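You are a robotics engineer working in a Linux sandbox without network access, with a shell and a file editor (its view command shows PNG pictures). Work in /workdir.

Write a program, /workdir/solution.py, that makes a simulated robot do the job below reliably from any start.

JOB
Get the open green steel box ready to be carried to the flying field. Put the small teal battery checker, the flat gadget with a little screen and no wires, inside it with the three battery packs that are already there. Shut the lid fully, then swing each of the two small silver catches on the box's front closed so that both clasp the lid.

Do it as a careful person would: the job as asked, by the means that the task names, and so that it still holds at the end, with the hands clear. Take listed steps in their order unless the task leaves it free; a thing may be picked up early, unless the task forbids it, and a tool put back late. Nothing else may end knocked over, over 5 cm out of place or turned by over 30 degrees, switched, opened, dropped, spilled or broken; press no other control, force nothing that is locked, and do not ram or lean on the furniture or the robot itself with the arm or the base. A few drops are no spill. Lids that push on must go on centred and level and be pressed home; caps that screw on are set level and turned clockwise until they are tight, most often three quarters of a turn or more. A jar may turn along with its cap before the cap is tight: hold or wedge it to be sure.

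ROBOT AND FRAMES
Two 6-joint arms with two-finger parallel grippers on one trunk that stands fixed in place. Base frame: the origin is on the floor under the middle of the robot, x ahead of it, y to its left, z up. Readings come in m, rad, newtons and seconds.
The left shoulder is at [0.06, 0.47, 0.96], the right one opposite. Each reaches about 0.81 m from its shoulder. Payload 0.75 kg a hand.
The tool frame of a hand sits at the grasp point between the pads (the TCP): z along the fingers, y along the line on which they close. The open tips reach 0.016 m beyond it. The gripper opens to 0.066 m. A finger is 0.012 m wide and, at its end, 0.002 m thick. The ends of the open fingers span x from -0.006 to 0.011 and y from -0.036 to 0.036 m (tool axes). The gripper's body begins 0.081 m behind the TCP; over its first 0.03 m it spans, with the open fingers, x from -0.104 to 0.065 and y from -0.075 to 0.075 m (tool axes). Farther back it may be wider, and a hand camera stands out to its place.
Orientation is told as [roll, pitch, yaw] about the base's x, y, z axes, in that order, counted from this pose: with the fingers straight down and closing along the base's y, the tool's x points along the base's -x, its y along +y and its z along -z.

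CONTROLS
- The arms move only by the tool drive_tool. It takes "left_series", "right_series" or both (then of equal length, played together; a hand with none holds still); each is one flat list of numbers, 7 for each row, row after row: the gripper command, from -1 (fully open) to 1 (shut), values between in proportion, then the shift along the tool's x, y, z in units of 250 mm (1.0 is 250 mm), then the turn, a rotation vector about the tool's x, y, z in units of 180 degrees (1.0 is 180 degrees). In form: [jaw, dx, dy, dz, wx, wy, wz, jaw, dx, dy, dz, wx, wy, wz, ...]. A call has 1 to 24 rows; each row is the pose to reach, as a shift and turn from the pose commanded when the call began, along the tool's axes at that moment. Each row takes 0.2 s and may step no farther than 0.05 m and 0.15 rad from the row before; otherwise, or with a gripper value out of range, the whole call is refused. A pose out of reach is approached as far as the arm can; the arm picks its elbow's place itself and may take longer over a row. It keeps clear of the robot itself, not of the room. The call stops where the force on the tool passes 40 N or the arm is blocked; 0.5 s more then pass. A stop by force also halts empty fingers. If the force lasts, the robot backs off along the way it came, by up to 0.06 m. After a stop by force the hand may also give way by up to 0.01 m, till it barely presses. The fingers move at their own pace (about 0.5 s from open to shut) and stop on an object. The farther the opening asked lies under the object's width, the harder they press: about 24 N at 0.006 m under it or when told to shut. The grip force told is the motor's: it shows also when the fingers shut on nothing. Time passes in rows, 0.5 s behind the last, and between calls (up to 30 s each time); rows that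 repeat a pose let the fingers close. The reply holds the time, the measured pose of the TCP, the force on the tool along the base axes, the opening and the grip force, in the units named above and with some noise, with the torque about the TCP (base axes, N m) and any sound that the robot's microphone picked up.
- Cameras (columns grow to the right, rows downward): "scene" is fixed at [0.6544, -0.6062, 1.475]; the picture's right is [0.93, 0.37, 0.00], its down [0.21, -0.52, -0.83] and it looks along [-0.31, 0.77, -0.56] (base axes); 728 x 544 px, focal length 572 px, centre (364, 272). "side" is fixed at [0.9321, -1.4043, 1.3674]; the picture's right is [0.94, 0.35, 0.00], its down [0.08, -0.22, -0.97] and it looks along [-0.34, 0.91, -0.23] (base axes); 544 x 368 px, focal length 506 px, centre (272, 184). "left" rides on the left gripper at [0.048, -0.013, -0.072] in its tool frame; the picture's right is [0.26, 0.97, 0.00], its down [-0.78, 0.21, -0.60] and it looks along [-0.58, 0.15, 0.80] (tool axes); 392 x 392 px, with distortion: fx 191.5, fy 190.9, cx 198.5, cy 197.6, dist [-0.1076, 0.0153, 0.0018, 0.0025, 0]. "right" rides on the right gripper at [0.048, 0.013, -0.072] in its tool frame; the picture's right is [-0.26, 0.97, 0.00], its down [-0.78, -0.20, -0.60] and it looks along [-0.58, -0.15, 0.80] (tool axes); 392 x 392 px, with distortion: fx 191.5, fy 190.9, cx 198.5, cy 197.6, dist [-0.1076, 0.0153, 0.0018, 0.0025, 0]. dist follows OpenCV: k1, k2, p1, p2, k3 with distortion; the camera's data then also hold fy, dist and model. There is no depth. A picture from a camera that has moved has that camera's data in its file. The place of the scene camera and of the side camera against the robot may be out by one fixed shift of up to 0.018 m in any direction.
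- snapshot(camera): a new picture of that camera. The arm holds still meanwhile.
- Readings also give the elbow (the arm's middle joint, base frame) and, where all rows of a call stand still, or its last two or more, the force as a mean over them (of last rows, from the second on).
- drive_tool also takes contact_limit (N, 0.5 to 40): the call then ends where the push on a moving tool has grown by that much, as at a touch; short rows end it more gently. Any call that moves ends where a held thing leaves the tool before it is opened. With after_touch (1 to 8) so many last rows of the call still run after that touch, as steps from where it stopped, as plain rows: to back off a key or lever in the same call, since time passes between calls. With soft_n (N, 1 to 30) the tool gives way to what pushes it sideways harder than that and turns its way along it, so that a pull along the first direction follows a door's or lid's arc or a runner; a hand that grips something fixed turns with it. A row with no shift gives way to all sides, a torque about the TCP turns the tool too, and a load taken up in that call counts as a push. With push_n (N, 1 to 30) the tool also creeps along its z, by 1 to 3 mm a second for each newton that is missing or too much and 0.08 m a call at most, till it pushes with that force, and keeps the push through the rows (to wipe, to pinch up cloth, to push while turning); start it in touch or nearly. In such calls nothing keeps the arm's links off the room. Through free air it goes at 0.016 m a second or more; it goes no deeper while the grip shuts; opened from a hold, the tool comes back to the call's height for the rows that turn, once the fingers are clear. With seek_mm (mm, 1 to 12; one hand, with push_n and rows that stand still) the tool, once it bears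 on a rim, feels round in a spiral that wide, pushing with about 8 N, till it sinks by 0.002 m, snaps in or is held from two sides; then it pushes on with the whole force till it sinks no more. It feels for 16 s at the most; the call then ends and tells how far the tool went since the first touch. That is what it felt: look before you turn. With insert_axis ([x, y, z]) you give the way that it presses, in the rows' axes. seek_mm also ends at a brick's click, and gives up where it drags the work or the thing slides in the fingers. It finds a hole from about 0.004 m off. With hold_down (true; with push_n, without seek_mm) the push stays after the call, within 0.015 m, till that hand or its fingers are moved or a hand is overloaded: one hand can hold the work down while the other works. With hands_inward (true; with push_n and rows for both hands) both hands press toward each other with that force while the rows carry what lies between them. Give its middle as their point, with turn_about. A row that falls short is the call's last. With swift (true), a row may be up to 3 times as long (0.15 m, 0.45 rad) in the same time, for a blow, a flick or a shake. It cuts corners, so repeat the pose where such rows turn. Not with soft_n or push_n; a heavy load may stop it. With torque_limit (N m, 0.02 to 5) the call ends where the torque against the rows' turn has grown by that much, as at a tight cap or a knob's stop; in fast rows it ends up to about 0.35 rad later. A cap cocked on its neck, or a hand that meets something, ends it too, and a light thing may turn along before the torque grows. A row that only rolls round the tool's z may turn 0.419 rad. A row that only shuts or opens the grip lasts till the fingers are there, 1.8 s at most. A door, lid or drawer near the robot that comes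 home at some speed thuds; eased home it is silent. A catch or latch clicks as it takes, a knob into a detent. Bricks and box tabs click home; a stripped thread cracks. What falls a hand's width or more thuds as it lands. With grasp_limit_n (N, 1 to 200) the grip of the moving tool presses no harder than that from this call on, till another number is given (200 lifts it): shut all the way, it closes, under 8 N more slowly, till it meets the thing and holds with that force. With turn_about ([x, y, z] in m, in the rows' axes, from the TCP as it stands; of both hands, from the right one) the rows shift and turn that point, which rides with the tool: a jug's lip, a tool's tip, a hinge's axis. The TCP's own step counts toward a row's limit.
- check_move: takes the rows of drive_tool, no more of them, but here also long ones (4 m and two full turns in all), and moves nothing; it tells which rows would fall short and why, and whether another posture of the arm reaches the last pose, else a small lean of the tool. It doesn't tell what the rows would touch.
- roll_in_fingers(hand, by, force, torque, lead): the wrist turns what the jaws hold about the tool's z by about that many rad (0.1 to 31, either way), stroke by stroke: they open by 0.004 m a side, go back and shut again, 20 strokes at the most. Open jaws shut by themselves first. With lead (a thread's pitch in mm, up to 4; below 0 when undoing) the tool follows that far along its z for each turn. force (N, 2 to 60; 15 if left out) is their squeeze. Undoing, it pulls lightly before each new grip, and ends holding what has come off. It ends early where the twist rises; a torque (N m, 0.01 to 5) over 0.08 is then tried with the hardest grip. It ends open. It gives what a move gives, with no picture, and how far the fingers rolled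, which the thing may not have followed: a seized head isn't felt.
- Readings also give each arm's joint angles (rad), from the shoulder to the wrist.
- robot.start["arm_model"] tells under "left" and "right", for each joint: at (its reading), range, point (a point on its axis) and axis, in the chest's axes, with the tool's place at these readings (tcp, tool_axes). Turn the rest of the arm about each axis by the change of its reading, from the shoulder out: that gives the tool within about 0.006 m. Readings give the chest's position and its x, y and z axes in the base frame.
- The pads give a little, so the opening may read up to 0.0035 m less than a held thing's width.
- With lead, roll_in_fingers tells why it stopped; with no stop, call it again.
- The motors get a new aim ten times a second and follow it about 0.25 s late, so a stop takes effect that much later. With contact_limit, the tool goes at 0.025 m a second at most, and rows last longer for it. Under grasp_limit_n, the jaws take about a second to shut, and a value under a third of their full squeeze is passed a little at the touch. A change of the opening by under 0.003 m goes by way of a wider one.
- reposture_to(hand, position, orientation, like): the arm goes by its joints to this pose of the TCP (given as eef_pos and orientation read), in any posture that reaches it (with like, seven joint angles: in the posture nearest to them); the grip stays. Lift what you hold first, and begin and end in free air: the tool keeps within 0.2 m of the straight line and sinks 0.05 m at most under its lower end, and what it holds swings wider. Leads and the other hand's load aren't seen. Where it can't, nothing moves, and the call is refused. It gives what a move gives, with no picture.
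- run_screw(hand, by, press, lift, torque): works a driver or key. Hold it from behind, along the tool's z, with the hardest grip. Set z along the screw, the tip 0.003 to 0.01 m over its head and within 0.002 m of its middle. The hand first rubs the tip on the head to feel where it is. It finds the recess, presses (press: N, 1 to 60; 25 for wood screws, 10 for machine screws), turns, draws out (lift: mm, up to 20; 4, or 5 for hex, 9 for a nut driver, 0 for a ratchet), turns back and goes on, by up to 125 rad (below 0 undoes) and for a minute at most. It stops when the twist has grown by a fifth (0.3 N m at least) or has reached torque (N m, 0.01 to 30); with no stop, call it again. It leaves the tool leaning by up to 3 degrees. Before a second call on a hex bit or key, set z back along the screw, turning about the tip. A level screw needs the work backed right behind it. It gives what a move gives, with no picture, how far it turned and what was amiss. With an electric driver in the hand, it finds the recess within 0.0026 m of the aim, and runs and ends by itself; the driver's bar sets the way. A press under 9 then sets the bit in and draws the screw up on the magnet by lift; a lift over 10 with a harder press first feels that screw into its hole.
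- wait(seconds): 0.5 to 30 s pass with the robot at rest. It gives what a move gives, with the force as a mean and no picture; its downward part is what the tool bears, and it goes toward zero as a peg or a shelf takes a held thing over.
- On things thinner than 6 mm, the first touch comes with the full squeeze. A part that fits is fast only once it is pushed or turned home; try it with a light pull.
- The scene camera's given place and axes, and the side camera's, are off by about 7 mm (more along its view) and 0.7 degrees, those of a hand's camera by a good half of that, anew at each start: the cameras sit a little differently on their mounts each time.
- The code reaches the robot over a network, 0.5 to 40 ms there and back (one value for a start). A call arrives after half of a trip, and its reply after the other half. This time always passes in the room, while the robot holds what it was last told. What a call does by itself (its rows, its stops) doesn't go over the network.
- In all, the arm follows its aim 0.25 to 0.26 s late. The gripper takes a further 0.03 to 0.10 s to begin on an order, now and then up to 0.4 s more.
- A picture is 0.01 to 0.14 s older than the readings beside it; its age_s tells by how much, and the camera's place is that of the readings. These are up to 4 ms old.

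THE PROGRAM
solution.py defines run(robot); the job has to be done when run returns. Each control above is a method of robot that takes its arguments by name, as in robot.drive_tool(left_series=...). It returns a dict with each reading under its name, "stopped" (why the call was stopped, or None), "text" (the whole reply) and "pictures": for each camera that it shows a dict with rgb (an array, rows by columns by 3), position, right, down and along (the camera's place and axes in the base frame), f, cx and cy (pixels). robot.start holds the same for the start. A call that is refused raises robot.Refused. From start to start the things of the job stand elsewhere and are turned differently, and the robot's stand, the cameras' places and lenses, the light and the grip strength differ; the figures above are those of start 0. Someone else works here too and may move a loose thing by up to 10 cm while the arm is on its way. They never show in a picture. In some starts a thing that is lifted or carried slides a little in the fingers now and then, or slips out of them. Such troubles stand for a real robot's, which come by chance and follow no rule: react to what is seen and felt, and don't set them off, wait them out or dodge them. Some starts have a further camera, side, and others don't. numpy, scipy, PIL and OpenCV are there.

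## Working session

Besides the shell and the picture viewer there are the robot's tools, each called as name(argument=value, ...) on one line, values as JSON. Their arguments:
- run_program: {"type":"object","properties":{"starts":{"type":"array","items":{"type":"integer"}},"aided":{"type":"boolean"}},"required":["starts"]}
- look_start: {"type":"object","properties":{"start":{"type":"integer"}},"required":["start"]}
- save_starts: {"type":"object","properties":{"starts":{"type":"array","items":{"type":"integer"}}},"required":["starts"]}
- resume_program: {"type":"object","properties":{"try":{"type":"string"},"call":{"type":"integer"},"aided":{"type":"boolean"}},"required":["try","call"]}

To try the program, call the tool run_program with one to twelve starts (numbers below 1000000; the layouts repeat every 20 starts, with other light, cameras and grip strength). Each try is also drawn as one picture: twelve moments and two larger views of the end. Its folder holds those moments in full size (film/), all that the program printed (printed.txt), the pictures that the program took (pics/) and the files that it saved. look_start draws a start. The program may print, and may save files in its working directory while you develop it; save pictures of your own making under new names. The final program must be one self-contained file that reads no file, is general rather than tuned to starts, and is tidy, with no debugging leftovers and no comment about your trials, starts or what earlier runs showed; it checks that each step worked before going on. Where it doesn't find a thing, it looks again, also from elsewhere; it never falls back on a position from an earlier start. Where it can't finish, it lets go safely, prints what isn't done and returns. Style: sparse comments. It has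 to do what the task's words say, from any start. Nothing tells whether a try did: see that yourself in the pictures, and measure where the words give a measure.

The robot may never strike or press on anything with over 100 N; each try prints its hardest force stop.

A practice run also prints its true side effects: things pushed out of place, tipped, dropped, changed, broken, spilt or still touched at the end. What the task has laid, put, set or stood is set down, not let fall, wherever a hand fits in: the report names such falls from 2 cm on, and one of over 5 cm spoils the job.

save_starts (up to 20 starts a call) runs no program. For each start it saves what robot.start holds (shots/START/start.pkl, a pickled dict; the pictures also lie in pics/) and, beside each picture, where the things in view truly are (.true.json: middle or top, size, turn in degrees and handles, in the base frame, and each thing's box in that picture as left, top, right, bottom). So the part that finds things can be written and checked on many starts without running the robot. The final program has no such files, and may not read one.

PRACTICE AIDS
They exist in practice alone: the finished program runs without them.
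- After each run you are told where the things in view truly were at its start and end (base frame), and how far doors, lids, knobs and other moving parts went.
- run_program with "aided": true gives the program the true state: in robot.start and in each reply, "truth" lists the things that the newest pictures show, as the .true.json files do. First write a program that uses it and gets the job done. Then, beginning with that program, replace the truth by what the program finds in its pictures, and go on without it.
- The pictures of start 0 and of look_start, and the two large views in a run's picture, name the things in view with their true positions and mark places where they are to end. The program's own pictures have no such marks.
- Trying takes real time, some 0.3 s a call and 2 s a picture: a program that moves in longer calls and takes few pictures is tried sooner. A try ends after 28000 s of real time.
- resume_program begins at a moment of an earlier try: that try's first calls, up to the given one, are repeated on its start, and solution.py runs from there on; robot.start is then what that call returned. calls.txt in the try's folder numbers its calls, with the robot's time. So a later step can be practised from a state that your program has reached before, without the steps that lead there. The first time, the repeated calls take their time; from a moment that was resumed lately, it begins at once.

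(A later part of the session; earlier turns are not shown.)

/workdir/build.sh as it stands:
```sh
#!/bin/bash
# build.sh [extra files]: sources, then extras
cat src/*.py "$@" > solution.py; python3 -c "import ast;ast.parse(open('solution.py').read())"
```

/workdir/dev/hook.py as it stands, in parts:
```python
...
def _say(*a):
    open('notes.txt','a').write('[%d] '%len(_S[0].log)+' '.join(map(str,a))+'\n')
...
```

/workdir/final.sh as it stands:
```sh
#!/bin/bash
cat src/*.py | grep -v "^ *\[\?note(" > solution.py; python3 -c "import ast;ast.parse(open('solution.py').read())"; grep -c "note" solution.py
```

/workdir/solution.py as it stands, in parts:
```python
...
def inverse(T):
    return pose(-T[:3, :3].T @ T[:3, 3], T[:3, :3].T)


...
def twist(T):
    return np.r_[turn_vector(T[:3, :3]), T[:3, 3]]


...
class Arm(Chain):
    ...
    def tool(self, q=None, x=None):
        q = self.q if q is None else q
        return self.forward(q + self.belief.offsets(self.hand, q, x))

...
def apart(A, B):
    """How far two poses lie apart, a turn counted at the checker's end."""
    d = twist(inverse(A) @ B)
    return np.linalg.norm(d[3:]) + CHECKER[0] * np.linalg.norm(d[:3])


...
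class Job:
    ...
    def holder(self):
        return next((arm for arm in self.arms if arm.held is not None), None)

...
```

View /workdir/v/s.png

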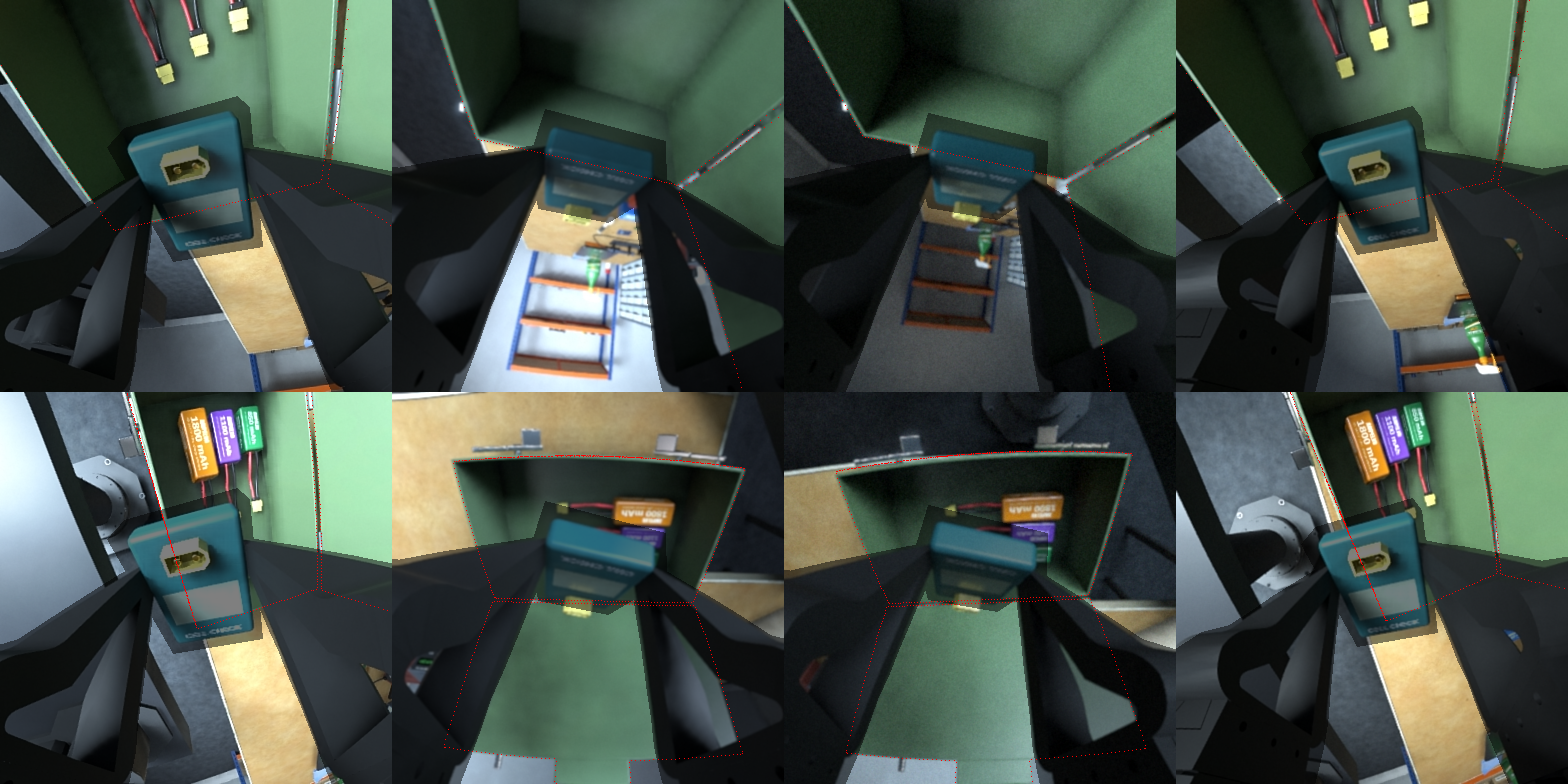

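```bash
cd /workdir && ./final.sh; awk 'length>120' solution.py; python3 -m pyflakes solution.py 2>/dev/null; wc -l solution.py; cp solution.py dev/final_v2.py
```

```text
0
1529 solution.py
```

run_program(starts=[110,111,112,113,114,115,116,117,118,119])

```text
start 110: the program ran to its end; ended at 174 s after 66 calls; force stops 0; side effects: none; picture: runs/036_start110/film.png
truly, at the start (base frame, m): battery checker middle [0.501, -0.341, 0.761], turned 50.0 degrees; battery safety box middle [0.445, 0.005, 0.805], turned -91.0 degrees; safety box lid middle [0.563, 0.002, 0.952], turned to 105.0 degrees (shut 0.0, open 105.0); left box catch middle [0.348, 0.1, 0.823], turned to 60.0 degrees (shut 0.0, open 60.0); right box catch middle [0.344, -0.086, 0.823], turned to 60.0 degrees (shut 0.0, open 60.0); battery pack middle [0.43, 0.078, 0.77], turned -90.0 degrees; red battery wire middle [0.424, 0.002, 0.761]; black battery wire middle [0.434, 0.001, 0.761]; battery pack middle [0.471, 0.083, 0.765], turned -91.0 degrees; orange pack's plug middle [0.429, -0.043, 0.757], turned 180.0 degrees; red battery wire middle [0.464, 0.016, 0.761]; black battery wire middle [0.474, 0.016, 0.761]
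truly, at the end (base frame, m): battery checker middle [0.441, -0.101, 0.764], turned -2.0 degrees; battery safety box middle [0.445, 0.005, 0.805], turned -91.0 degrees; safety box lid middle [0.442, 0.005, 0.862], turned to -0.0 degrees (shut 0.0, open 105.0); left box catch middle [0.348, 0.102, 0.827], turned to 0.0 degrees (shut 0.0, open 60.0); right box catch middle [0.343, -0.086, 0.827], turned to 0.0 degrees (shut 0.0, open 60.0)
truly, parts that move: safety box lid turns from 0 (shut) to 105 (open) degrees: 105 at the start, -0 to 105 on the way, -0 at the end; left box catch turns from 0 (shut) to 60 (open) degrees: 60 at the start, -0 to 60 on the way, 0 at the end; right box catch turns from 0 (shut) to 60 (open) degrees: 60 at the start, -0 to 60 on the way, 0 at the end; pitch stick turns from -25 (shut) to 25 (open) degrees: 0 at the start, 0 to 0 on the way, 0 at the end; pitch stick gimbal turns from -22 (shut) to 22 (open) degrees: -0 at the start, -0 to -0 on the way, -0 at the end; radio power switch turns from -18 (shut) to 18 (open) degrees: -18 at the start, -18 to -18 on the way, -18 at the end; throttle stick turns from -25 (shut) to 25 (open) degrees: -25 at the start, -25 to -25 on the way, -25 at the end; throttle stick gimbal turns from -22 (shut) to 22 (open) degrees: -0 at the start, -0 to -0 on the way, -0 at the end
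The checker is in the box; lid and catches are shut.

start 111: the program ran to its end; ended at 157 s after 62 calls; force stops 0; side effects: none; picture: runs/036_start111/film.png
truly, at the start (base frame, m): battery checker middle [0.422, -0.558, 0.761], turned 125.0 degrees; battery safety box middle [0.363, -0.142, 0.805], turned -92.0 degrees; safety box lid middle [0.481, -0.146, 0.952], turned to 105.0 degrees (shut 0.0, open 105.0); left box catch middle [0.267, -0.045, 0.823], turned to 60.0 degrees (shut 0.0, open 60.0); right box catch middle [0.26, -0.232, 0.823], turned to 60.0 degrees (shut 0.0, open 60.0)
truly, at the end (base frame, m): battery checker middle [0.36, -0.245, 0.764], turned -2.0 degrees; battery safety box middle [0.362, -0.142, 0.805], turned -92.0 degrees; safety box lid middle [0.359, -0.142, 0.862], turned to -0.0 degrees (shut 0.0, open 105.0); left box catch middle [0.266, -0.044, 0.827], turned to 0.0 degrees (shut 0.0, open 60.0); right box catch middle [0.259, -0.233, 0.827], turned to 0.0 degrees (shut 0.0, open 60.0)
truly, parts that move: safety box lid turns from 0 (shut) to 105 (open) degrees: 105 at the start, -0 to 105 on the way, -0 at the end; left box catch turns from 0 (shut) to 60 (open) degrees: 60 at the start, -0 to 60 on the way, 0 at the end; right box catch turns from 0 (shut) to 60 (open) degrees: 60 at the start, -0 to 60 on the way, 0 at the end; radio power switch turns from -18 (shut) to 18 (open) degrees: -18 at the start, -18 to -18 on the way, -18 at the end; pitch stick turns from -25 (shut) to 25 (open) degrees: 0 at the start, 0 to 0 on the way, 0 at the end; pitch stick gimbal turns from -22 (shut) to 22 (open) degrees: -0 at the start, -0 to -0 on the way, -0 at the end; throttle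 stick turns from -25 (shut) to 25 (open) degrees: -25 at the start, -25 to -25 on the way, -25 at the end; throttle stick gimbal turns from -22 (shut) to 22 (open) degrees: -0 at the start, -0 to -0 on the way, -0 at the end
The checker is in the box; lid and catches are shut.

start 112: the program ran to its end; ended at 177 s after 70 calls; force stops 0; side effects: none; picture: runs/036_start112/film.png
truly, at the start (base frame, m): battery checker middle [0.463, -0.26, 0.761], turned 171.0 degrees; battery safety box middle [0.424, 0.05, 0.805], turned -93.0 degrees; safety box lid middle [0.542, 0.044, 0.952], turned to 105.0 degrees (shut 0.0, open 105.0); left box catch middle [0.329, 0.148, 0.823], turned to 60.0 degrees (shut 0.0, open 60.0); right box catch middle [0.32, -0.038, 0.823], turned to 60.0 degrees (shut 0.0, open 60.0); battery pack middle [0.411, 0.124, 0.77], turned -92.0 degrees; red battery wire middle [0.403, 0.047, 0.761]; black battery wire middle [0.413, 0.047, 0.761]; battery pack middle [0.452, 0.128, 0.765], turned -93.0 degrees; orange pack's plug middle [0.407, 0.003, 0.757], turned 178.0 degrees; red battery wire middle [0.443, 0.06, 0.761]; black battery wire middle [0.454, 0.06, 0.761]
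truly, at the end (base frame, m): battery checker middle [0.42, -0.057, 0.764], turned -2.0 degrees; battery safety box middle [0.423, 0.048, 0.805], turned -92.0 degrees; safety box lid middle [0.42, 0.048, 0.862], turned to -0.0 degrees (shut 0.0, open 105.0); left box catch middle [0.328, 0.147, 0.827], turned to 0.0 degrees (shut 0.0, open 60.0); right box catch middle [0.32, -0.042, 0.827], turned to -0.0 degrees (shut 0.0, open 60.0)
truly, parts that move: safety box lid turns from 0 (shut) to 105 (open) degrees: 105 at the start, -0 to 105 on the way, -0 at the end; left box catch turns from 0 (shut) to 60 (open) degrees: 60 at the start, -0 to 60 on the way, 0 at the end; right box catch turns from 0 (shut) to 60 (open) degrees: 60 at the start, -0 to 60 on the way, -0 at the end; pitch stick turns from -25 (shut) to 25 (open) degrees: 0 at the start, 0 to 0 on the way, 0 at the end; pitch stick gimbal turns from -22 (shut) to 22 (open) degrees: -0 at the start, -0 to -0 on the way, -0 at the end; radio power switch turns from -18 (shut) to 18 (open) degrees: -18 at the start, -18 to -18 on the way, -18 at the end; throttle stick turns from -25 (shut) to 25 (open) degrees: -25 at the start, -25 to -25 on the way, -25 at the end; throttle stick gimbal turns from -22 (shut) to 22 (open) degrees: -0 at the start, -0 to -0 on the way, -0 at the end
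The checker is in the box; lid and catches are shut.

start 113: the program ran to its end; ended at 219 s after 87 calls; force stops 0; side effects: none; picture: runs/036_start113/film.png
truly, at the start (base frame, m): battery checker middle [0.615, -0.11, 0.761], turned 133.0 degrees; battery safety box middle [0.436, 0.205, 0.805], turned -47.0 degrees; safety box lid middle [0.521, 0.286, 0.952], turned to 105.0 degrees (shut 0.0, open 105.0); left box catch middle [0.299, 0.204, 0.823], turned to 60.0 degrees (shut 0.0, open 60.0); right box catch middle [0.428, 0.069, 0.823], turned to 60.0 degrees (shut 0.0, open 60.0); battery pack middle [0.373, 0.246, 0.77], turned -45.0 degrees; battery pack middle [0.399, 0.279, 0.765], turned -47.0 degrees; red battery wire middle [0.423, 0.188, 0.761]; black battery wire middle [0.431, 0.195, 0.761]; battery pack middle [0.424, 0.311, 0.765], turned -48.0 degrees; red battery wire middle [0.442, 0.226, 0.761]; black battery wire middle [0.449, 0.233, 0.761]; red battery wire middle [0.463, 0.262, 0.761]; black battery wire middle [0.47, 0.269, 0.761]; orange pack's plug middle [0.458, 0.16, 0.757], turned -136.0 degrees; purple pack's plug middle [0.476, 0.198, 0.757], turned -136.0 degrees
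truly, at the end (base frame, m): battery checker middle [0.506, 0.129, 0.764], turned -137.0 degrees; battery safety box middle [0.434, 0.206, 0.805], turned -47.0 degrees; safety box lid middle [0.432, 0.204, 0.862], turned to -0.0 degrees (shut 0.0, open 105.0); left box catch middle [0.297, 0.208, 0.827], turned to 0.0 degrees (shut 0.0, open 60.0); right box catch middle [0.425, 0.069, 0.827], turned to 0.0 degrees (shut 0.0, open 60.0); yellow propeller middle [0.38, 0.606, 0.784], turned -45.0 degrees; rear right motor middle [0.391, 0.601, 0.772], turned to -0.0 degrees (shut 0.0, open 360.0); pink propeller middle [0.508, 0.551, 0.784], turned -45.0 degrees; drone's battery socket middle [0.353, 0.69, 0.791], turned 106.0 degrees; front battery strap middle [0.47, 0.656, 0.796], turned to 0.0 degrees (shut -20.0, open 20.0); front right motor middle [0.519, 0.562, 0.772], turned to -0.0 degrees (shut 0.0, open 360.0); battery pack middle [0.398, 0.28, 0.765], turned -47.0 degrees; rear battery strap middle [0.444, 0.686, 0.786], turned to 0.0 degrees (shut -20.0, open 20.0); battery pack middle [0.372, 0.248, 0.77], turned -46.0 degrees
truly, parts that move: safety box lid turns from 0 (shut) to 105 (open) degrees: 105 at the start, -0 to 105 on the way, -0 at the end; left box catch turns from 0 (shut) to 60 (open) degrees: 60 at the start, -0 to 60 on the way, 0 at the end; right box catch turns from 0 (shut) to 60 (open) degrees: 60 at the start, -0 to 60 on the way, 0 at the end; rear right motor turns from 0 (shut) to 360 (open) degrees: -0 at the start, -0 to -0 on the way, -0 at the end; front battery strap turns from -20 (shut) to 20 (open) degrees: 0 at the start, 0 to 0 on the way, 0 at the end; front right motor turns from 0 (shut) to 360 (open) degrees: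 -0 at the start, -0 to -0 on the way, -0 at the end; rear battery strap turns from -20 (shut) to 20 (open) degrees: 0 at the start, 0 to 0 on the way, 0 at the end; radio power switch turns from -18 (shut) to 18 (open) degrees: -18 at the start, -18 to -18 on the way, -18 at the end
The checker is in the box; lid and catches are shut.

start 114: the program ran to its end; ended at 271 s after 103 calls; force stops 1, the hardest at 40 N; side effects: none; picture: runs/036_start114/film.png
truly, at the start (base frame, m): battery checker middle [0.66, -0.136, 0.761], turned 153.0 degrees; battery safety box middle [0.472, 0.078, 0.805], turned -51.0 degrees; safety box lid middle [0.563, 0.154, 0.952], turned to 105.0 degrees (shut 0.0, open 105.0); left box catch middle [0.336, 0.087, 0.823], turned to 60.0 degrees (shut 0.0, open 60.0); right box catch middle [0.454, -0.057, 0.823], turned to 60.0 degrees (shut 0.0, open 60.0); battery pack middle [0.412, 0.124, 0.77], turned -49.0 degrees; battery pack middle [0.44, 0.155, 0.765], turned -51.0 degrees; red battery wire middle [0.458, 0.062, 0.761]; black battery wire middle [0.466, 0.069, 0.761]; battery pack middle [0.468, 0.185, 0.765], turned -52.0 degrees; red battery wire middle [0.479, 0.099, 0.761]; black battery wire middle [0.487, 0.106, 0.761]
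truly, at the end (base frame, m): battery checker middle [0.536, 0.003, 0.764], turned -142.0 degrees; battery safety box middle [0.468, 0.082, 0.805], turned -52.0 degrees; safety box lid middle [0.466, 0.08, 0.862], turned to -0.0 degrees (shut 0.0, open 105.0); left box catch middle [0.332, 0.094, 0.827], turned to 0.0 degrees (shut 0.0, open 60.0); right box catch middle [0.449, -0.054, 0.827], turned to 0.0 degrees (shut 0.0, open 60.0); yellow propeller middle [0.38, 0.535, 0.784], turned -45.0 degrees; rear right motor middle [0.391, 0.53, 0.772], turned to -0.0 degrees (shut 0.0, open 360.0); front battery strap middle [0.47, 0.585, 0.796], turned to 0.0 degrees (shut -20.0, open 20.0); rear battery strap middle [0.444, 0.615, 0.786], turned to 0.0 degrees (shut -20.0, open 20.0); pink propeller middle [0.508, 0.48, 0.784], turned -45.0 degrees; front right motor middle [0.519, 0.492, 0.772], turned to -0.0 degrees (shut 0.0, open 360.0); carton lid middle [0.261, 0.758, 0.844], turned to -0.0 degrees (shut 0.0, open 150.0); racing drone middle [0.459, 0.602, 0.782], turned 73.0 degrees; purple propeller middle [0.453, 0.694, 0.784], turned -45.0 degrees
truly, parts that move: safety box lid turns from 0 (shut) to 105 (open) degrees: 105 at the start, -0 to 105 on the way, -0 at the end; left box catch turns from 0 (shut) to 60 (open) degrees: 60 at the start, -0 to 60 on the way, 0 at the end; right box catch turns from 0 (shut) to 60 (open) degrees: 60 at the start, -0 to 60 on the way, 0 at the end; rear right motor turns from 0 (shut) to 360 (open) degrees: -0 at the start, -0 to -0 on the way, -0 at the end; front battery strap turns from -20 (shut) to 20 (open) degrees: 0 at the start, 0 to 0 on the way, 0 at the end; rear battery strap turns from -20 (shut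) to 20 (open) degrees: 0 at the start, 0 to 0 on the way, 0 at the end; front right motor turns from 0 (shut) to 360 (open) degrees: -0 at the start, -0 to -0 on the way, -0 at the end; carton lid turns from 0 (shut) to 150 (open) degrees: -0 at the start, -0 to -0 on the way, -0 at the end
Trouble: the left arm cannot reach.
The checker is in the box; lid and catches are shut.

start 115: the program ran to its end; ended at 198 s after 76 calls; force stops 0; side effects: none; picture: runs/036_start115/film.png
truly, at the start (base frame, m): battery checker middle [0.506, -0.173, 0.761], turned -132.0 degrees; battery safety box middle [0.406, 0.06, 0.805], turned -84.0 degrees; safety box lid middle [0.523, 0.072, 0.952], turned to 105.0 degrees (shut 0.0, open 105.0); left box catch middle [0.297, 0.142, 0.823], turned to 60.0 degrees (shut 0.0, open 60.0); right box catch middle [0.317, -0.043, 0.823], turned to 60.0 degrees (shut 0.0, open 60.0); battery pack middle [0.382, 0.131, 0.77], turned -83.0 degrees; battery pack middle [0.422, 0.141, 0.765], turned -84.0 degrees; battery pack middle [0.462, 0.151, 0.765], turned -85.0 degrees; red battery wire middle [0.386, 0.054, 0.761]; black battery wire middle [0.396, 0.055, 0.761]; red battery wire middle [0.424, 0.073, 0.761]; black battery wire middle [0.434, 0.074, 0.761]; orange pack's plug middle [0.396, 0.011, 0.757], turned -173.0 degrees; red battery wire middle [0.462, 0.088, 0.761]; black battery wire middle [0.472, 0.089, 0.761]
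truly, at the end (base frame, m): battery checker middle [0.411, -0.042, 0.764], turned 5.0 degrees; battery safety box middle [0.404, 0.06, 0.805], turned -84.0 degrees; safety box lid middle [0.402, 0.06, 0.862], turned to -0.0 degrees (shut 0.0, open 105.0); left box catch middle [0.296, 0.144, 0.827], turned to 0.0 degrees (shut 0.0, open 60.0); right box catch middle [0.315, -0.044, 0.827], turned to 0.0 degrees (shut 0.0, open 60.0)
truly, parts that move: safety box lid turns from 0 (shut) to 105 (open) degrees: 105 at the start, -0 to 105 on the way, -0 at the end; left box catch turns from 0 (shut) to 60 (open) degrees: 60 at the start, -0 to 60 on the way, 0 at the end; right box catch turns from 0 (shut) to 60 (open) degrees: 60 at the start, -0 to 60 on the way, 0 at the end; radio power switch turns from -18 (shut) to 18 (open) degrees: -18 at the start, -18 to -18 on the way, -18 at the end; pitch stick turns from -25 (shut) to 25 (open) degrees: 0 at the start, 0 to 0 on the way, 0 at the end; pitch stick gimbal turns from -22 (shut) to 22 (open) degrees: -0 at the start, -0 to -0 on the way, -0 at the end; throttle stick turns from -25 (shut) to 25 (open) degrees: -25 at the start, -25 to -25 on the way, -25 at the end; throttle stick gimbal turns from -22 (shut) to 22 (open) degrees: -0 at the start, -0 to -0 on the way, -0 at the end
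Trouble: the checker is not where it was.
The checker is in the box; lid and catches are shut.

start 116: the program ran to its end; ended at 224 s after 88 calls; force stops 0; side effects: none; picture: runs/036_start116/film.png
truly, at the start (base frame, m): battery checker middle [0.605, -0.074, 0.761], turned -161.0 degrees; battery safety box middle [0.467, 0.078, 0.805], turned -45.0 degrees; safety box lid middle [0.55, 0.161, 0.952], turned to 105.0 degrees (shut 0.0, open 105.0); left box catch middle [0.331, 0.073, 0.823], turned to 60.0 degrees (shut 0.0, open 60.0); right box catch middle [0.462, -0.058, 0.823], turned to 60.0 degrees (shut 0.0, open 60.0); battery pack middle [0.403, 0.117, 0.77], turned -44.0 degrees; battery pack middle [0.428, 0.151, 0.765], turned -45.0 degrees; battery pack middle [0.453, 0.184, 0.765], turned -46.0 degrees; red battery wire middle [0.455, 0.06, 0.761]; black battery wire middle [0.462, 0.068, 0.761]; red battery wire middle [0.472, 0.099, 0.761]; black battery wire middle [0.479, 0.106, 0.761]
truly, at the end (base frame, m): battery checker middle [0.545, -0.001, 0.764], turned -135.0 degrees; battery safety box middle [0.467, 0.078, 0.805], turned -45.0 degrees; safety box lid middle [0.465, 0.076, 0.862], turned to -0.0 degrees (shut 0.0, open 105.0); left box catch middle [0.33, 0.074, 0.827], turned to 0.0 degrees (shut 0.0, open 60.0); right box catch middle [0.463, -0.059, 0.827], turned to 0.0 degrees (shut 0.0, open 60.0); yellow propeller middle [0.38, 0.535, 0.784], turned -45.0 degrees; rear right motor middle [0.391, 0.53, 0.772], turned to -0.0 degrees (shut 0.0, open 360.0); front battery strap middle [0.47, 0.585, 0.796], turned to 0.0 degrees (shut -20.0, open 20.0); black drone power wire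 middle [0.382, 0.623, 0.781]; green prop nut middle [0.519, 0.492, 0.789], turned -45.0 degrees; rear battery strap middle [0.444, 0.615, 0.786], turned to 0.0 degrees (shut -20.0, open 20.0); pink propeller middle [0.508, 0.48, 0.784], turned -45.0 degrees; front right motor middle [0.519, 0.492, 0.772], turned to -0.0 degrees (shut 0.0, open 360.0); carton lid middle [0.261, 0.758, 0.844], turned to -0.0 degrees (shut 0.0, open 150.0); racing drone middle [0.459, 0.602, 0.782], turned 73.0 degrees; purple propeller middle [0.453, 0.694, 0.784], turned -45.0 degrees
truly, parts that move: safety box lid turns from 0 (shut) to 105 (open) degrees: 105 at the start, -0 to 105 on the way, -0 at the end; left box catch turns from 0 (shut) to 60 (open) degrees: 60 at the start, -0 to 60 on the way, 0 at the end; right box catch turns from 0 (shut) to 60 (open) degrees: 60 at the start, -0 to 60 on the way, 0 at the end; rear right motor turns from 0 (shut) to 360 (open) degrees: -0 at the start, -0 to -0 on the way, -0 at the end; front battery strap turns from -20 (shut) to 20 (open) degrees: 0 at the start, 0 to 0 on the way, 0 at the end; rear battery strap turns from -20 (shut) to 20 (open) degrees: 0 at the start, 0 to 0 on the way, 0 at the end; front right motor turns from 0 (shut) to 360 (open) degrees: -0 at the start, -0 to -0 on the way, -0 at the end; carton lid turns from 0 (shut) to 150 (open) degrees: -0 at the start, -0 to -0 on the way, -0 at the end
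The checker is in the box; lid and catches are shut.

start 117: the program ran to its end; ended at 547 s after 266 calls; force stops 0; side effects: none; picture: runs/036_start117/film.png
truly, at the start (base frame, m): battery checker middle [0.626, -0.186, 0.761], turned 124.0 degrees; battery safety box middle [0.416, 0.098, 0.805], turned -42.0 degrees; safety box lid middle [0.495, 0.186, 0.952], turned to 105.0 degrees (shut 0.0, open 105.0); left box catch middle [0.281, 0.086, 0.823], turned to 60.0 degrees (shut 0.0, open 60.0); right box catch middle [0.419, -0.038, 0.823], turned to 60.0 degrees (shut 0.0, open 60.0); battery pack middle [0.351, 0.134, 0.77], turned -41.0 degrees; battery pack middle [0.374, 0.169, 0.765], turned -42.0 degrees; red battery wire middle [0.405, 0.08, 0.761]; black battery wire middle [0.412, 0.088, 0.761]; battery pack middle [0.397, 0.203, 0.765], turned -43.0 degrees; red battery wire middle [0.421, 0.12, 0.761]; black battery wire middle [0.428, 0.127, 0.761]; red battery wire middle [0.439, 0.157, 0.761]; black battery wire middle [0.446, 0.164, 0.761]; orange pack's plug middle [0.442, 0.055, 0.757], turned -131.0 degrees; purple pack's plug middle [0.457, 0.094, 0.757], turned -132.0 degrees
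truly, at the end (base frame, m): battery checker middle [0.677, -0.208, 0.761], turned 146.0 degrees; battery safety box middle [0.416, 0.098, 0.805], turned -42.0 degrees; safety box lid middle [0.495, 0.186, 0.952], turned to 105.0 degrees (shut 0.0, open 105.0); left box catch middle [0.281, 0.086, 0.823], turned to 60.0 degrees (shut 0.0, open 60.0); right box catch middle [0.419, -0.038, 0.823], turned to 60.0 degrees (shut 0.0, open 60.0); yellow propeller middle [0.45, 0.535, 0.784], turned -45.0 degrees; rear right motor middle [0.462, 0.53, 0.772], turned to -0.0 degrees (shut 0.0, open 360.0); carton lid middle [0.332, 0.758, 0.844], turned to -0.0 degrees (shut 0.0, open 150.0); front battery strap middle [0.541, 0.585, 0.796], turned to 0.0 degrees (shut -20.0, open 20.0); rear battery strap middle [0.515, 0.615, 0.786], turned to 0.0 degrees (shut -20.0, open 20.0); pink propeller middle [0.579, 0.48, 0.784], turned -45.0 degrees; racing drone middle [0.53, 0.602, 0.782], turned 73.0 degrees
truly, parts that move: safety box lid turns from 0 (shut) to 105 (open) degrees: 105 at the start, 105 to 105 on the way, 105 at the end; left box catch turns from 0 (shut) to 60 (open) degrees: 60 at the start, 60 to 60 on the way, 60 at the end; right box catch turns from 0 (shut) to 60 (open) degrees: 60 at the start, 60 to 60 on the way, 60 at the end; rear right motor turns from 0 (shut) to 360 (open) degrees: -0 at the start, -0 to -0 on the way, -0 at the end; carton lid turns from 0 (shut) to 150 (open) degrees: -0 at the start, -0 to -0 on the way, -0 at the end; front battery strap turns from -20 (shut) to 20 (open) degrees: 0 at the start, 0 to 0 on the way, 0 at the end; rear battery strap turns from -20 (shut) to 20 (open) degrees: 0 at the start, 0 to 0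 on the way, 0 at the end; radio power switch turns from -18 (shut) to 18 (open) degrees: -18 at the start, -18 to -18 on the way, -18 at the end
Trouble: the taking hand does not see the checker where it should be.
Trouble: the taking hand does not see the checker where it should be.
Trouble: the checker is not where it was.
Trouble: the taking hand does not see the checker where it should be.
Trouble: the taking hand does not see the checker where it should be.
Trouble: the taking hand does not see the checker where it should be.
Trouble: the taking hand does not see the checker where it should be.
Trouble: the taking hand does not see the checker where it should be.
Trouble: the taking hand does not see the checker where it should be.
Trouble: the taking hand does not see the checker where it should be.
Trouble: the taking hand does not see the checker where it should be.
Trouble: the taking hand does not see the checker where it should be.
Trouble: the taking hand does not see the checker where it should be.
Trouble: the taking hand does not see the checker where it should be.
Trouble: the taking hand does not see the checker where it should be.
Trouble: the taking hand does not see the checker where it should be.
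Not done: putting the checker into the box; shutting the lid; closing the left catch; closing the right catch.

start 118: the program ran to its end; ended at 201 s after 81 calls; force stops 0; side effects: none; picture: runs/036_start118/film.png
truly, at the start (base frame, m): battery checker middle [0.483, -0.316, 0.761], turned 133.0 degrees; battery safety box middle [0.433, 0.034, 0.805], turned -86.0 degrees; safety box lid middle [0.551, 0.043, 0.952], turned to 105.0 degrees (shut 0.0, open 105.0); left box catch middle [0.327, 0.119, 0.823], turned to 60.0 degrees (shut 0.0, open 60.0); right box catch middle [0.341, -0.067, 0.823], turned to 60.0 degrees (shut 0.0, open 60.0); battery pack middle [0.41, 0.105, 0.77], turned -84.0 degrees; battery pack middle [0.451, 0.115, 0.765], turned -86.0 degrees; red battery wire middle [0.413, 0.028, 0.761]; black battery wire middle [0.423, 0.029, 0.761]; orange pack's plug middle [0.422, -0.015, 0.757], turned -175.0 degrees; red battery wire middle [0.451, 0.047, 0.761]; black battery wire middle [0.461, 0.047, 0.761]
truly, at the end (base frame, m): battery checker middle [0.44, -0.069, 0.764], turned 5.0 degrees; battery safety box middle [0.432, 0.033, 0.805], turned -85.0 degrees; safety box lid middle [0.43, 0.033, 0.862], turned to -0.0 degrees (shut 0.0, open 105.0); left box catch middle [0.326, 0.119, 0.827], turned to 0.0 degrees (shut 0.0, open 60.0); right box catch middle [0.341, -0.069, 0.827], turned to 0.0 degrees (shut 0.0, open 60.0)
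truly, parts that move: safety box lid turns from 0 (shut) to 105 (open) degrees: 105 at the start, -0 to 105 on the way, -0 at the end; left box catch turns from 0 (shut) to 60 (open) degrees: 60 at the start, -0 to 60 on the way, 0 at the end; right box catch turns from 0 (shut) to 60 (open) degrees: 60 at the start, -0 to 60 on the way, 0 at the end; pitch stick turns from -25 (shut) to 25 (open) degrees: 0 at the start, 0 to 0 on the way, 0 at the end; pitch stick gimbal turns from -22 (shut) to 22 (open) degrees: -0 at the start, -0 to -0 on the way, -0 at the end; radio power switch turns from -18 (shut) to 18 (open) degrees: -18 at the start, -18 to -18 on the way, -18 at the end; throttle stick turns from -25 (shut) to 25 (open) degrees: -25 at the start, -25 to -25 on the way, -25 at the end; throttle stick gimbal turns from -22 (shut) to 22 (open) degrees: -0 at the start, -0 to -0 on the way, -0 at the end
Trouble: the checker is not where it was.
The checker is in the box; lid and catches are shut.

start 119: the program ran to its end; ended at 220 s after 88 calls; force stops 0; side effects: none; picture: runs/036_start119/film.png
truly, at the start (base frame, m): battery checker middle [0.613, -0.187, 0.761], turned -87.0 degrees; battery safety box middle [0.411, 0.129, 0.805], turned -51.0 degrees; safety box lid middle [0.503, 0.203, 0.952], turned to 105.0 degrees (shut 0.0, open 105.0); left box catch middle [0.275, 0.14, 0.823], turned to 60.0 degrees (shut 0.0, open 60.0); right box catch middle [0.392, -0.005, 0.823], turned to 60.0 degrees (shut 0.0, open 60.0); battery pack middle [0.352, 0.176, 0.77], turned -50.0 degrees; battery pack middle [0.38, 0.206, 0.765], turned -51.0 degrees; red battery wire middle [0.397, 0.113, 0.761]; black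 battery wire middle [0.405, 0.12, 0.761]; red battery wire middle [0.418, 0.15, 0.761]; black battery wire middle [0.427, 0.156, 0.761]; battery pack middle [0.408, 0.236, 0.765], turned -52.0 degrees; orange pack's plug middle [0.429, 0.083, 0.757], turned -140.0 degrees; red battery wire middle [0.443, 0.184, 0.761]; black battery wire middle [0.451, 0.19, 0.761]; purple pack's plug middle [0.45, 0.119, 0.757], turned -141.0 degrees
truly, at the end (base frame, m): battery checker middle [0.475, 0.048, 0.764], turned 39.0 degrees; battery safety box middle [0.41, 0.13, 0.805], turned -52.0 degrees; safety box lid middle [0.408, 0.129, 0.862], turned to -0.0 degrees (shut 0.0, open 105.0); left box catch middle [0.273, 0.143, 0.827], turned to 0.0 degrees (shut 0.0, open 60.0); right box catch middle [0.39, -0.005, 0.827], turned to 0.0 degrees (shut 0.0, open 60.0); yellow propeller middle [0.344, 0.57, 0.784], turned -45.0 degrees; rear right motor middle [0.356, 0.565, 0.772], turned to -0.0 degrees (shut 0.0, open 360.0); front battery strap middle [0.435, 0.621, 0.796], turned to 0.0 degrees (shut -20.0, open 20.0); pink propeller middle [0.472, 0.516, 0.784], turned -45.0 degrees; drone's battery socket middle [0.318, 0.655, 0.791], turned 106.0 degrees; front right motor middle [0.484, 0.527, 0.772], turned to -0.0 degrees (shut 0.0, open 360.0); rear battery strap middle [0.409, 0.65, 0.786], turned to 0.0 degrees (shut -20.0, open 20.0); racing drone middle [0.424, 0.638, 0.782], turned 73.0 degrees; neon aerial holder middle [0.549, 0.433, 0.782], turned 70.0 degrees
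truly, parts that move: safety box lid turns from 0 (shut) to 105 (open) degrees: 105 at the start, -0 to 105 on the way, -0 at the end; left box catch turns from 0 (shut) to 60 (open) degrees: 60 at the start, -0 to 60 on the way, 0 at the end; right box catch turns from 0 (shut) to 60 (open) degrees: 60 at the start, -0 to 60 on the way, 0 at the end; rear right motor turns from 0 (shut) to 360 (open) degrees: -0 at the start, -0 to -0 on the way, -0 at the end; front battery strap turns from -20 (shut) to 20 (open) degrees: 0 at the start, 0 to 0 on the way, 0 at the end; front right motor turns from 0 (shut) to 360 (open) degrees: -0 at the start, -0 to -0 on the way, -0 at the end; rear battery strap turns from -20 (shut) to 20 (open) degrees: 0 at the start, 0 to 0 on the way, 0 at the end; pitch stick turns from -25 (shut) to 25 (open) degrees: 0 at the start, 0 to 0 on the way, 0 at the end
The checker is in the box; lid and catches are shut.
```

```bash
cd /workdir; sed -n 22,48p runs/036_start117/calls.txt | tr '\n' ';'; echo; ls runs/036_start117/pics | grep png | sed -n 8,26p | tr '\n' ' '; cat dev/short.py; cp solution.py /tmp/final_now.py
cat > /tmp/lim.py <<'E'

Job.persist=(lambda f:lambda s,step,times:f(s,step,min(times,4)))(Job.persist)
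Job.leave=lambda s:True
_hc=Job.held_checker
def _h(self,arm,view,holder):
    C=_hc(self,arm,view,holder)
    if C is not None and arm is not holder: _say('APART',apart(C,holder.tool()@holder.held),twist(inverse(holder.tool()@holder.held)@C)*1000)
    return C
Job.held_checker=_h
E
./build.sh dev/hook.py /tmp/lim.py
```

```text
22 54.1 s snapshot;23 55.4 s drive_tool;24 56.9 s drive_tool;25 58.6 s drive_tool;26 58.6 s snapshot;27 62.7 s drive_tool;28 62.7 s snapshot;29 68.0 s drive_tool;30 68.0 s snapshot;31 68.4 s snapshot;32 73.7 s drive_tool;33 77.1 s drive_tool;34 77.1 s snapshot;35 82.2 s drive_tool;36 82.2 s snapshot;37 82.6 s snapshot;38 85.0 s drive_tool;39 85.0 s snapshot;40 86.5 s drive_tool;41 89.0 s drive_tool;42 91.1 s drive_tool;43 93.5 s drive_tool;44 96.4 s drive_tool;45 101.4 s drive_tool;46 106.9 s drive_tool;47 108.8 s drive_tool;48 108.8 s snapshot;
012_right.png 017_left.png 019_left.png 022_left.png 027_right.png 029_right.png 034_right.png 037_right.png 040_left.png 041_right.png 045_right.png 048_left.png 049_right.png 051_right.png 063_right.png 067_right.png 073_right.png 078_right.png 080_right.png _stow=Job.stow_checker
class _End(Exception): pass
def _once(self):
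    if len(_S[0].log)>55: raise _End
    return _stow(self)
Job.stow_checker=_once
_run2=run
def run(robot):
    try: _run2(robot)
    except _End: pass
```

resume_program(try="036_start117", call=1, aided=true)

```text
start 117: the program ran to its end; ended at 120 s after 53 calls; force stops 0; side effects: none; picture: runs/037_start117/film.png
truly, at the start (base frame, m): battery checker middle [0.626, -0.186, 0.761], turned 124.0 degrees; battery safety box middle [0.416, 0.098, 0.805], turned -42.0 degrees; safety box lid middle [0.495, 0.186, 0.952], turned to 105.0 degrees (shut 0.0, open 105.0); left box catch middle [0.281, 0.086, 0.823], turned to 60.0 degrees (shut 0.0, open 60.0); right box catch middle [0.419, -0.038, 0.823], turned to 60.0 degrees (shut 0.0, open 60.0); battery pack middle [0.351, 0.134, 0.77], turned -41.0 degrees; battery pack middle [0.374, 0.169, 0.765], turned -42.0 degrees; red battery wire middle [0.405, 0.08, 0.761]; black battery wire middle [0.412, 0.088, 0.761]; battery pack middle [0.397, 0.203, 0.765], turned -43.0 degrees; red battery wire middle [0.421, 0.12, 0.761]; black battery wire middle [0.428, 0.127, 0.761]; red battery wire middle [0.439, 0.157, 0.761]; black battery wire middle [0.446, 0.164, 0.761]; orange pack's plug middle [0.442, 0.055, 0.757], turned -131.0 degrees; purple pack's plug middle [0.457, 0.094, 0.757], turned -132.0 degrees
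truly, at the end (base frame, m): battery checker middle [0.669, -0.215, 0.761], turned 125.0 degrees; battery safety box middle [0.416, 0.098, 0.805], turned -42.0 degrees; safety box lid middle [0.495, 0.186, 0.952], turned to 105.0 degrees (shut 0.0, open 105.0); left box catch middle [0.281, 0.086, 0.823], turned to 60.0 degrees (shut 0.0, open 60.0); right box catch middle [0.419, -0.038, 0.823], turned to 60.0 degrees (shut 0.0, open 60.0); orange pack's plug middle [0.442, 0.055, 0.757], turned -131.0 degrees; purple pack's plug middle [0.457, 0.094, 0.757], turned -132.0 degrees; battery pack middle [0.866, -0.004, 0.764], turned 41.0 degrees; red battery wire middle [0.405, 0.08, 0.761]; battery pack middle [0.905, -0.045, 0.766], turned 48.0 degrees; black battery wire middle [0.412, 0.088, 0.761]; pitch stick middle [0.829, 0.074, 0.804], turned to 0.0 degrees (shut -25.0, open 25.0); green pack's plug middle [0.475, 0.131, 0.757], turned -133.0 degrees; throttle stick middle [0.755, 0.122, 0.802], turned to -25.0 degrees (shut -25.0, open 25.0); pitch stick gimbal middle [0.829, 0.074, 0.786], turned to -0.0 degrees (shut -22.0, open 22.0); radio controller middle [0.803, 0.111, 0.769], turned -39.0 degrees
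truly, parts that move: safety box lid turns from 0 (shut) to 105 (open) degrees: 105 at the start, 105 to 105 on the way, 105 at the end; left box catch turns from 0 (shut) to 60 (open) degrees: 60 at the start, 60 to 60 on the way, 60 at the end; right box catch turns from 0 (shut) to 60 (open) degrees: 60 at the start, 60 to 60 on the way, 60 at the end; rear right motor turns from 0 (shut) to 360 (open) degrees: -0 at the start, -0 to -0 on the way, -0 at the end; carton lid turns from 0 (shut) to 150 (open) degrees: -0 at the start, -0 to -0 on the way, -0 at the end; front battery strap turns from -20 (shut) to 20 (open) degrees: 0 at the start, 0 to 0 on the way, 0 at the end; rear battery strap turns from -20 (shut) to 20 (open) degrees: 0 at the start, 0 to 0 on the way, 0 at the end; radio power switch turns from -18 (shut) to 18 (open) degrees: -18 at the start, -18 to -18 on the way, -18 at the end
Trouble: the taking hand does not see the checker where it should be.
Trouble: the taking hand does not see the checker where it should be.
Trouble: the checker is not where it was.
Not done: putting the checker into the box; shutting the lid; closing the left catch; closing the right catch.
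```

```bash
cd /workdir && cut -c1-190 runs/037_start117/notes.txt
```

```text
[2] box right 0.79 284
[2]    miss [21.4 -6.3 24.3 -7.1  2.0  2.1] surprise 0.9
[4] box right 0.87 347
[4]    miss [-16.9  -6.5  -6.0   4.6  -4.7  -3.9] surprise 1.4
[6] box right 0.89 406
[6]    miss [-3.7 -3.1 -3.3 -0.7 -0.1  0.3] surprise 0.8
[8] lying 0.97 74 [ 629.1 -183.9  750.3] yaw 34 ([0.626, -0.186, 0.761], 124.0, 0)
[8] lying 0.19 15 [ 625.7 -191.8  758.2] yaw 3 ([0.626, -0.186, 0.761], 124.0, 0)
[11] box left 0.74 328
[11]    miss [ 23.4 -35.6  -6.5  11.2   1.4   8.4] surprise 1.2
[13] box left 0.73 311
[13]    miss [-6.8 -5.7  1.6  1.7 -1.5 -0.3] surprise 1.1
[15] box left 0.76 358
[15]    miss [ 1.2  0.3  0.9 -1.2  1.1  0.0] surprise 0.8
[16] pick ('5.9', array([-44.1,   3.9, 164.5]))
[19] lying 0.93 96 [ 627.9 -187.0  750.6] yaw 34 ([0.626, -0.186, 0.761], 124.0, 0)
[19] lying 0.93 96 [ 627.9 -187.0  750.6] yaw 34 ([0.626, -0.186, 0.761], 124.0, 0)
[21] lying 0.89 109 [ 628.3 -187.5  753.6] yaw 33 ([0.626, -0.186, 0.761], 124.0, 0)
[21] lying 0.88 107 [ 628.2 -187.4  753.4] yaw 34 ([0.626, -0.186, 0.761], 124.0, 0)
[22] at right [-1.8 -0.8 -0.2  1.8 -0.4 -1.2] [-8.9, -4.6, 5.0]
[23] gripped right 0.0445 33.2
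[25] held 0.97 107 [ 629.1 -185.0  806.7] yaw 36 change [-11.9 -17.7  51.2   2.3   1.4   1.4] ([0.626, -0.183, 0.813], 127.0, 0)
[25] handover ('2.0', array([ 61.6,   0.0, 169.1]))
[27] held 0.94 105 [472.9 -33.3 918.7] yaw 90 change [18.0 63.7 -0.3  0.2  0.3  1.5] ([0.47, -0.031, 0.924], -179.0, 2)
[29] held 0.30 20 [474.5 -46.2 904.6] yaw 91 change [ -10.9 1110.8  -17.5  -11.9   -1.9  -14.9] ([0.469, -0.03, 0.924], -179.0, 2)
[30] held 0.94 104 [472.6 -31.9 919.2] yaw 91 change [ 3.7 -5.9  3.2  0.0  0.0 -0.3] ([0.469, -0.03, 0.924], -179.0, 2)
[30] trouble the taking hand does not see the checker where it should be
[31] handover ('2.0', array([ 54.1,   0.0, 171.7]))
[33] held 0.90 127 [475.4 -33.5 921.8] yaw 105 change [-11.3  61.8  -1.2  -0.1   0.1   1.8] ([0.472, -0.032, 0.925], -164.0, 2)
[35] held 0.36 19 [477.4 -35.1 925.0] yaw 105 change [-12.5 -21.6   5.3  -2.3  -1.5   3.1] ([0.473, -0.032, 0.925], -164.0, 3)
[36] held 0.89 126 [476.3 -33.4 921.6] yaw 105 change [-3.7 -0.4  1.2  0.0  0.0 -0.1] ([0.473, -0.032, 0.925], -164.0, 3)
[36] trouble the taking hand does not see the checker where it should be
[38] held 0.98 108 [ 626.3 -188.8  893.6] yaw 54 change [  -2.8 -114.6    5.8    0.2   -0.2   -3.0] ([0.624, -0.187, 0.9], 144.0, 6)
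[38] box right 0.74 104
[38]    miss [ 17.3  17.0 -12.1  -2.3   3.6   3.8] surprise 2.2
[41] at right [ 2.6  7.9 -4.4  1.1 -0.7  1.2] [0.6, -0.2, 6.5]
[47] lying 0.97 57 [ 630.8 -183.9  751.4] yaw 34 ([0.626, -0.184, 0.761], 124.0, 0)
[47] lying 0.98 58 [ 630.7 -184.0  751.6] yaw 34 ([0.626, -0.184, 0.761], 124.0, 0)
[47] pick ('5.8', array([-44.1,   3.9, 164.5]))
[50] lying 0.08 8 [ 635.2 -195.5  751.6] yaw 35 ([0.669, -0.215, 0.761], 125.0, 0)
[50] trouble the checker is not where it was
```

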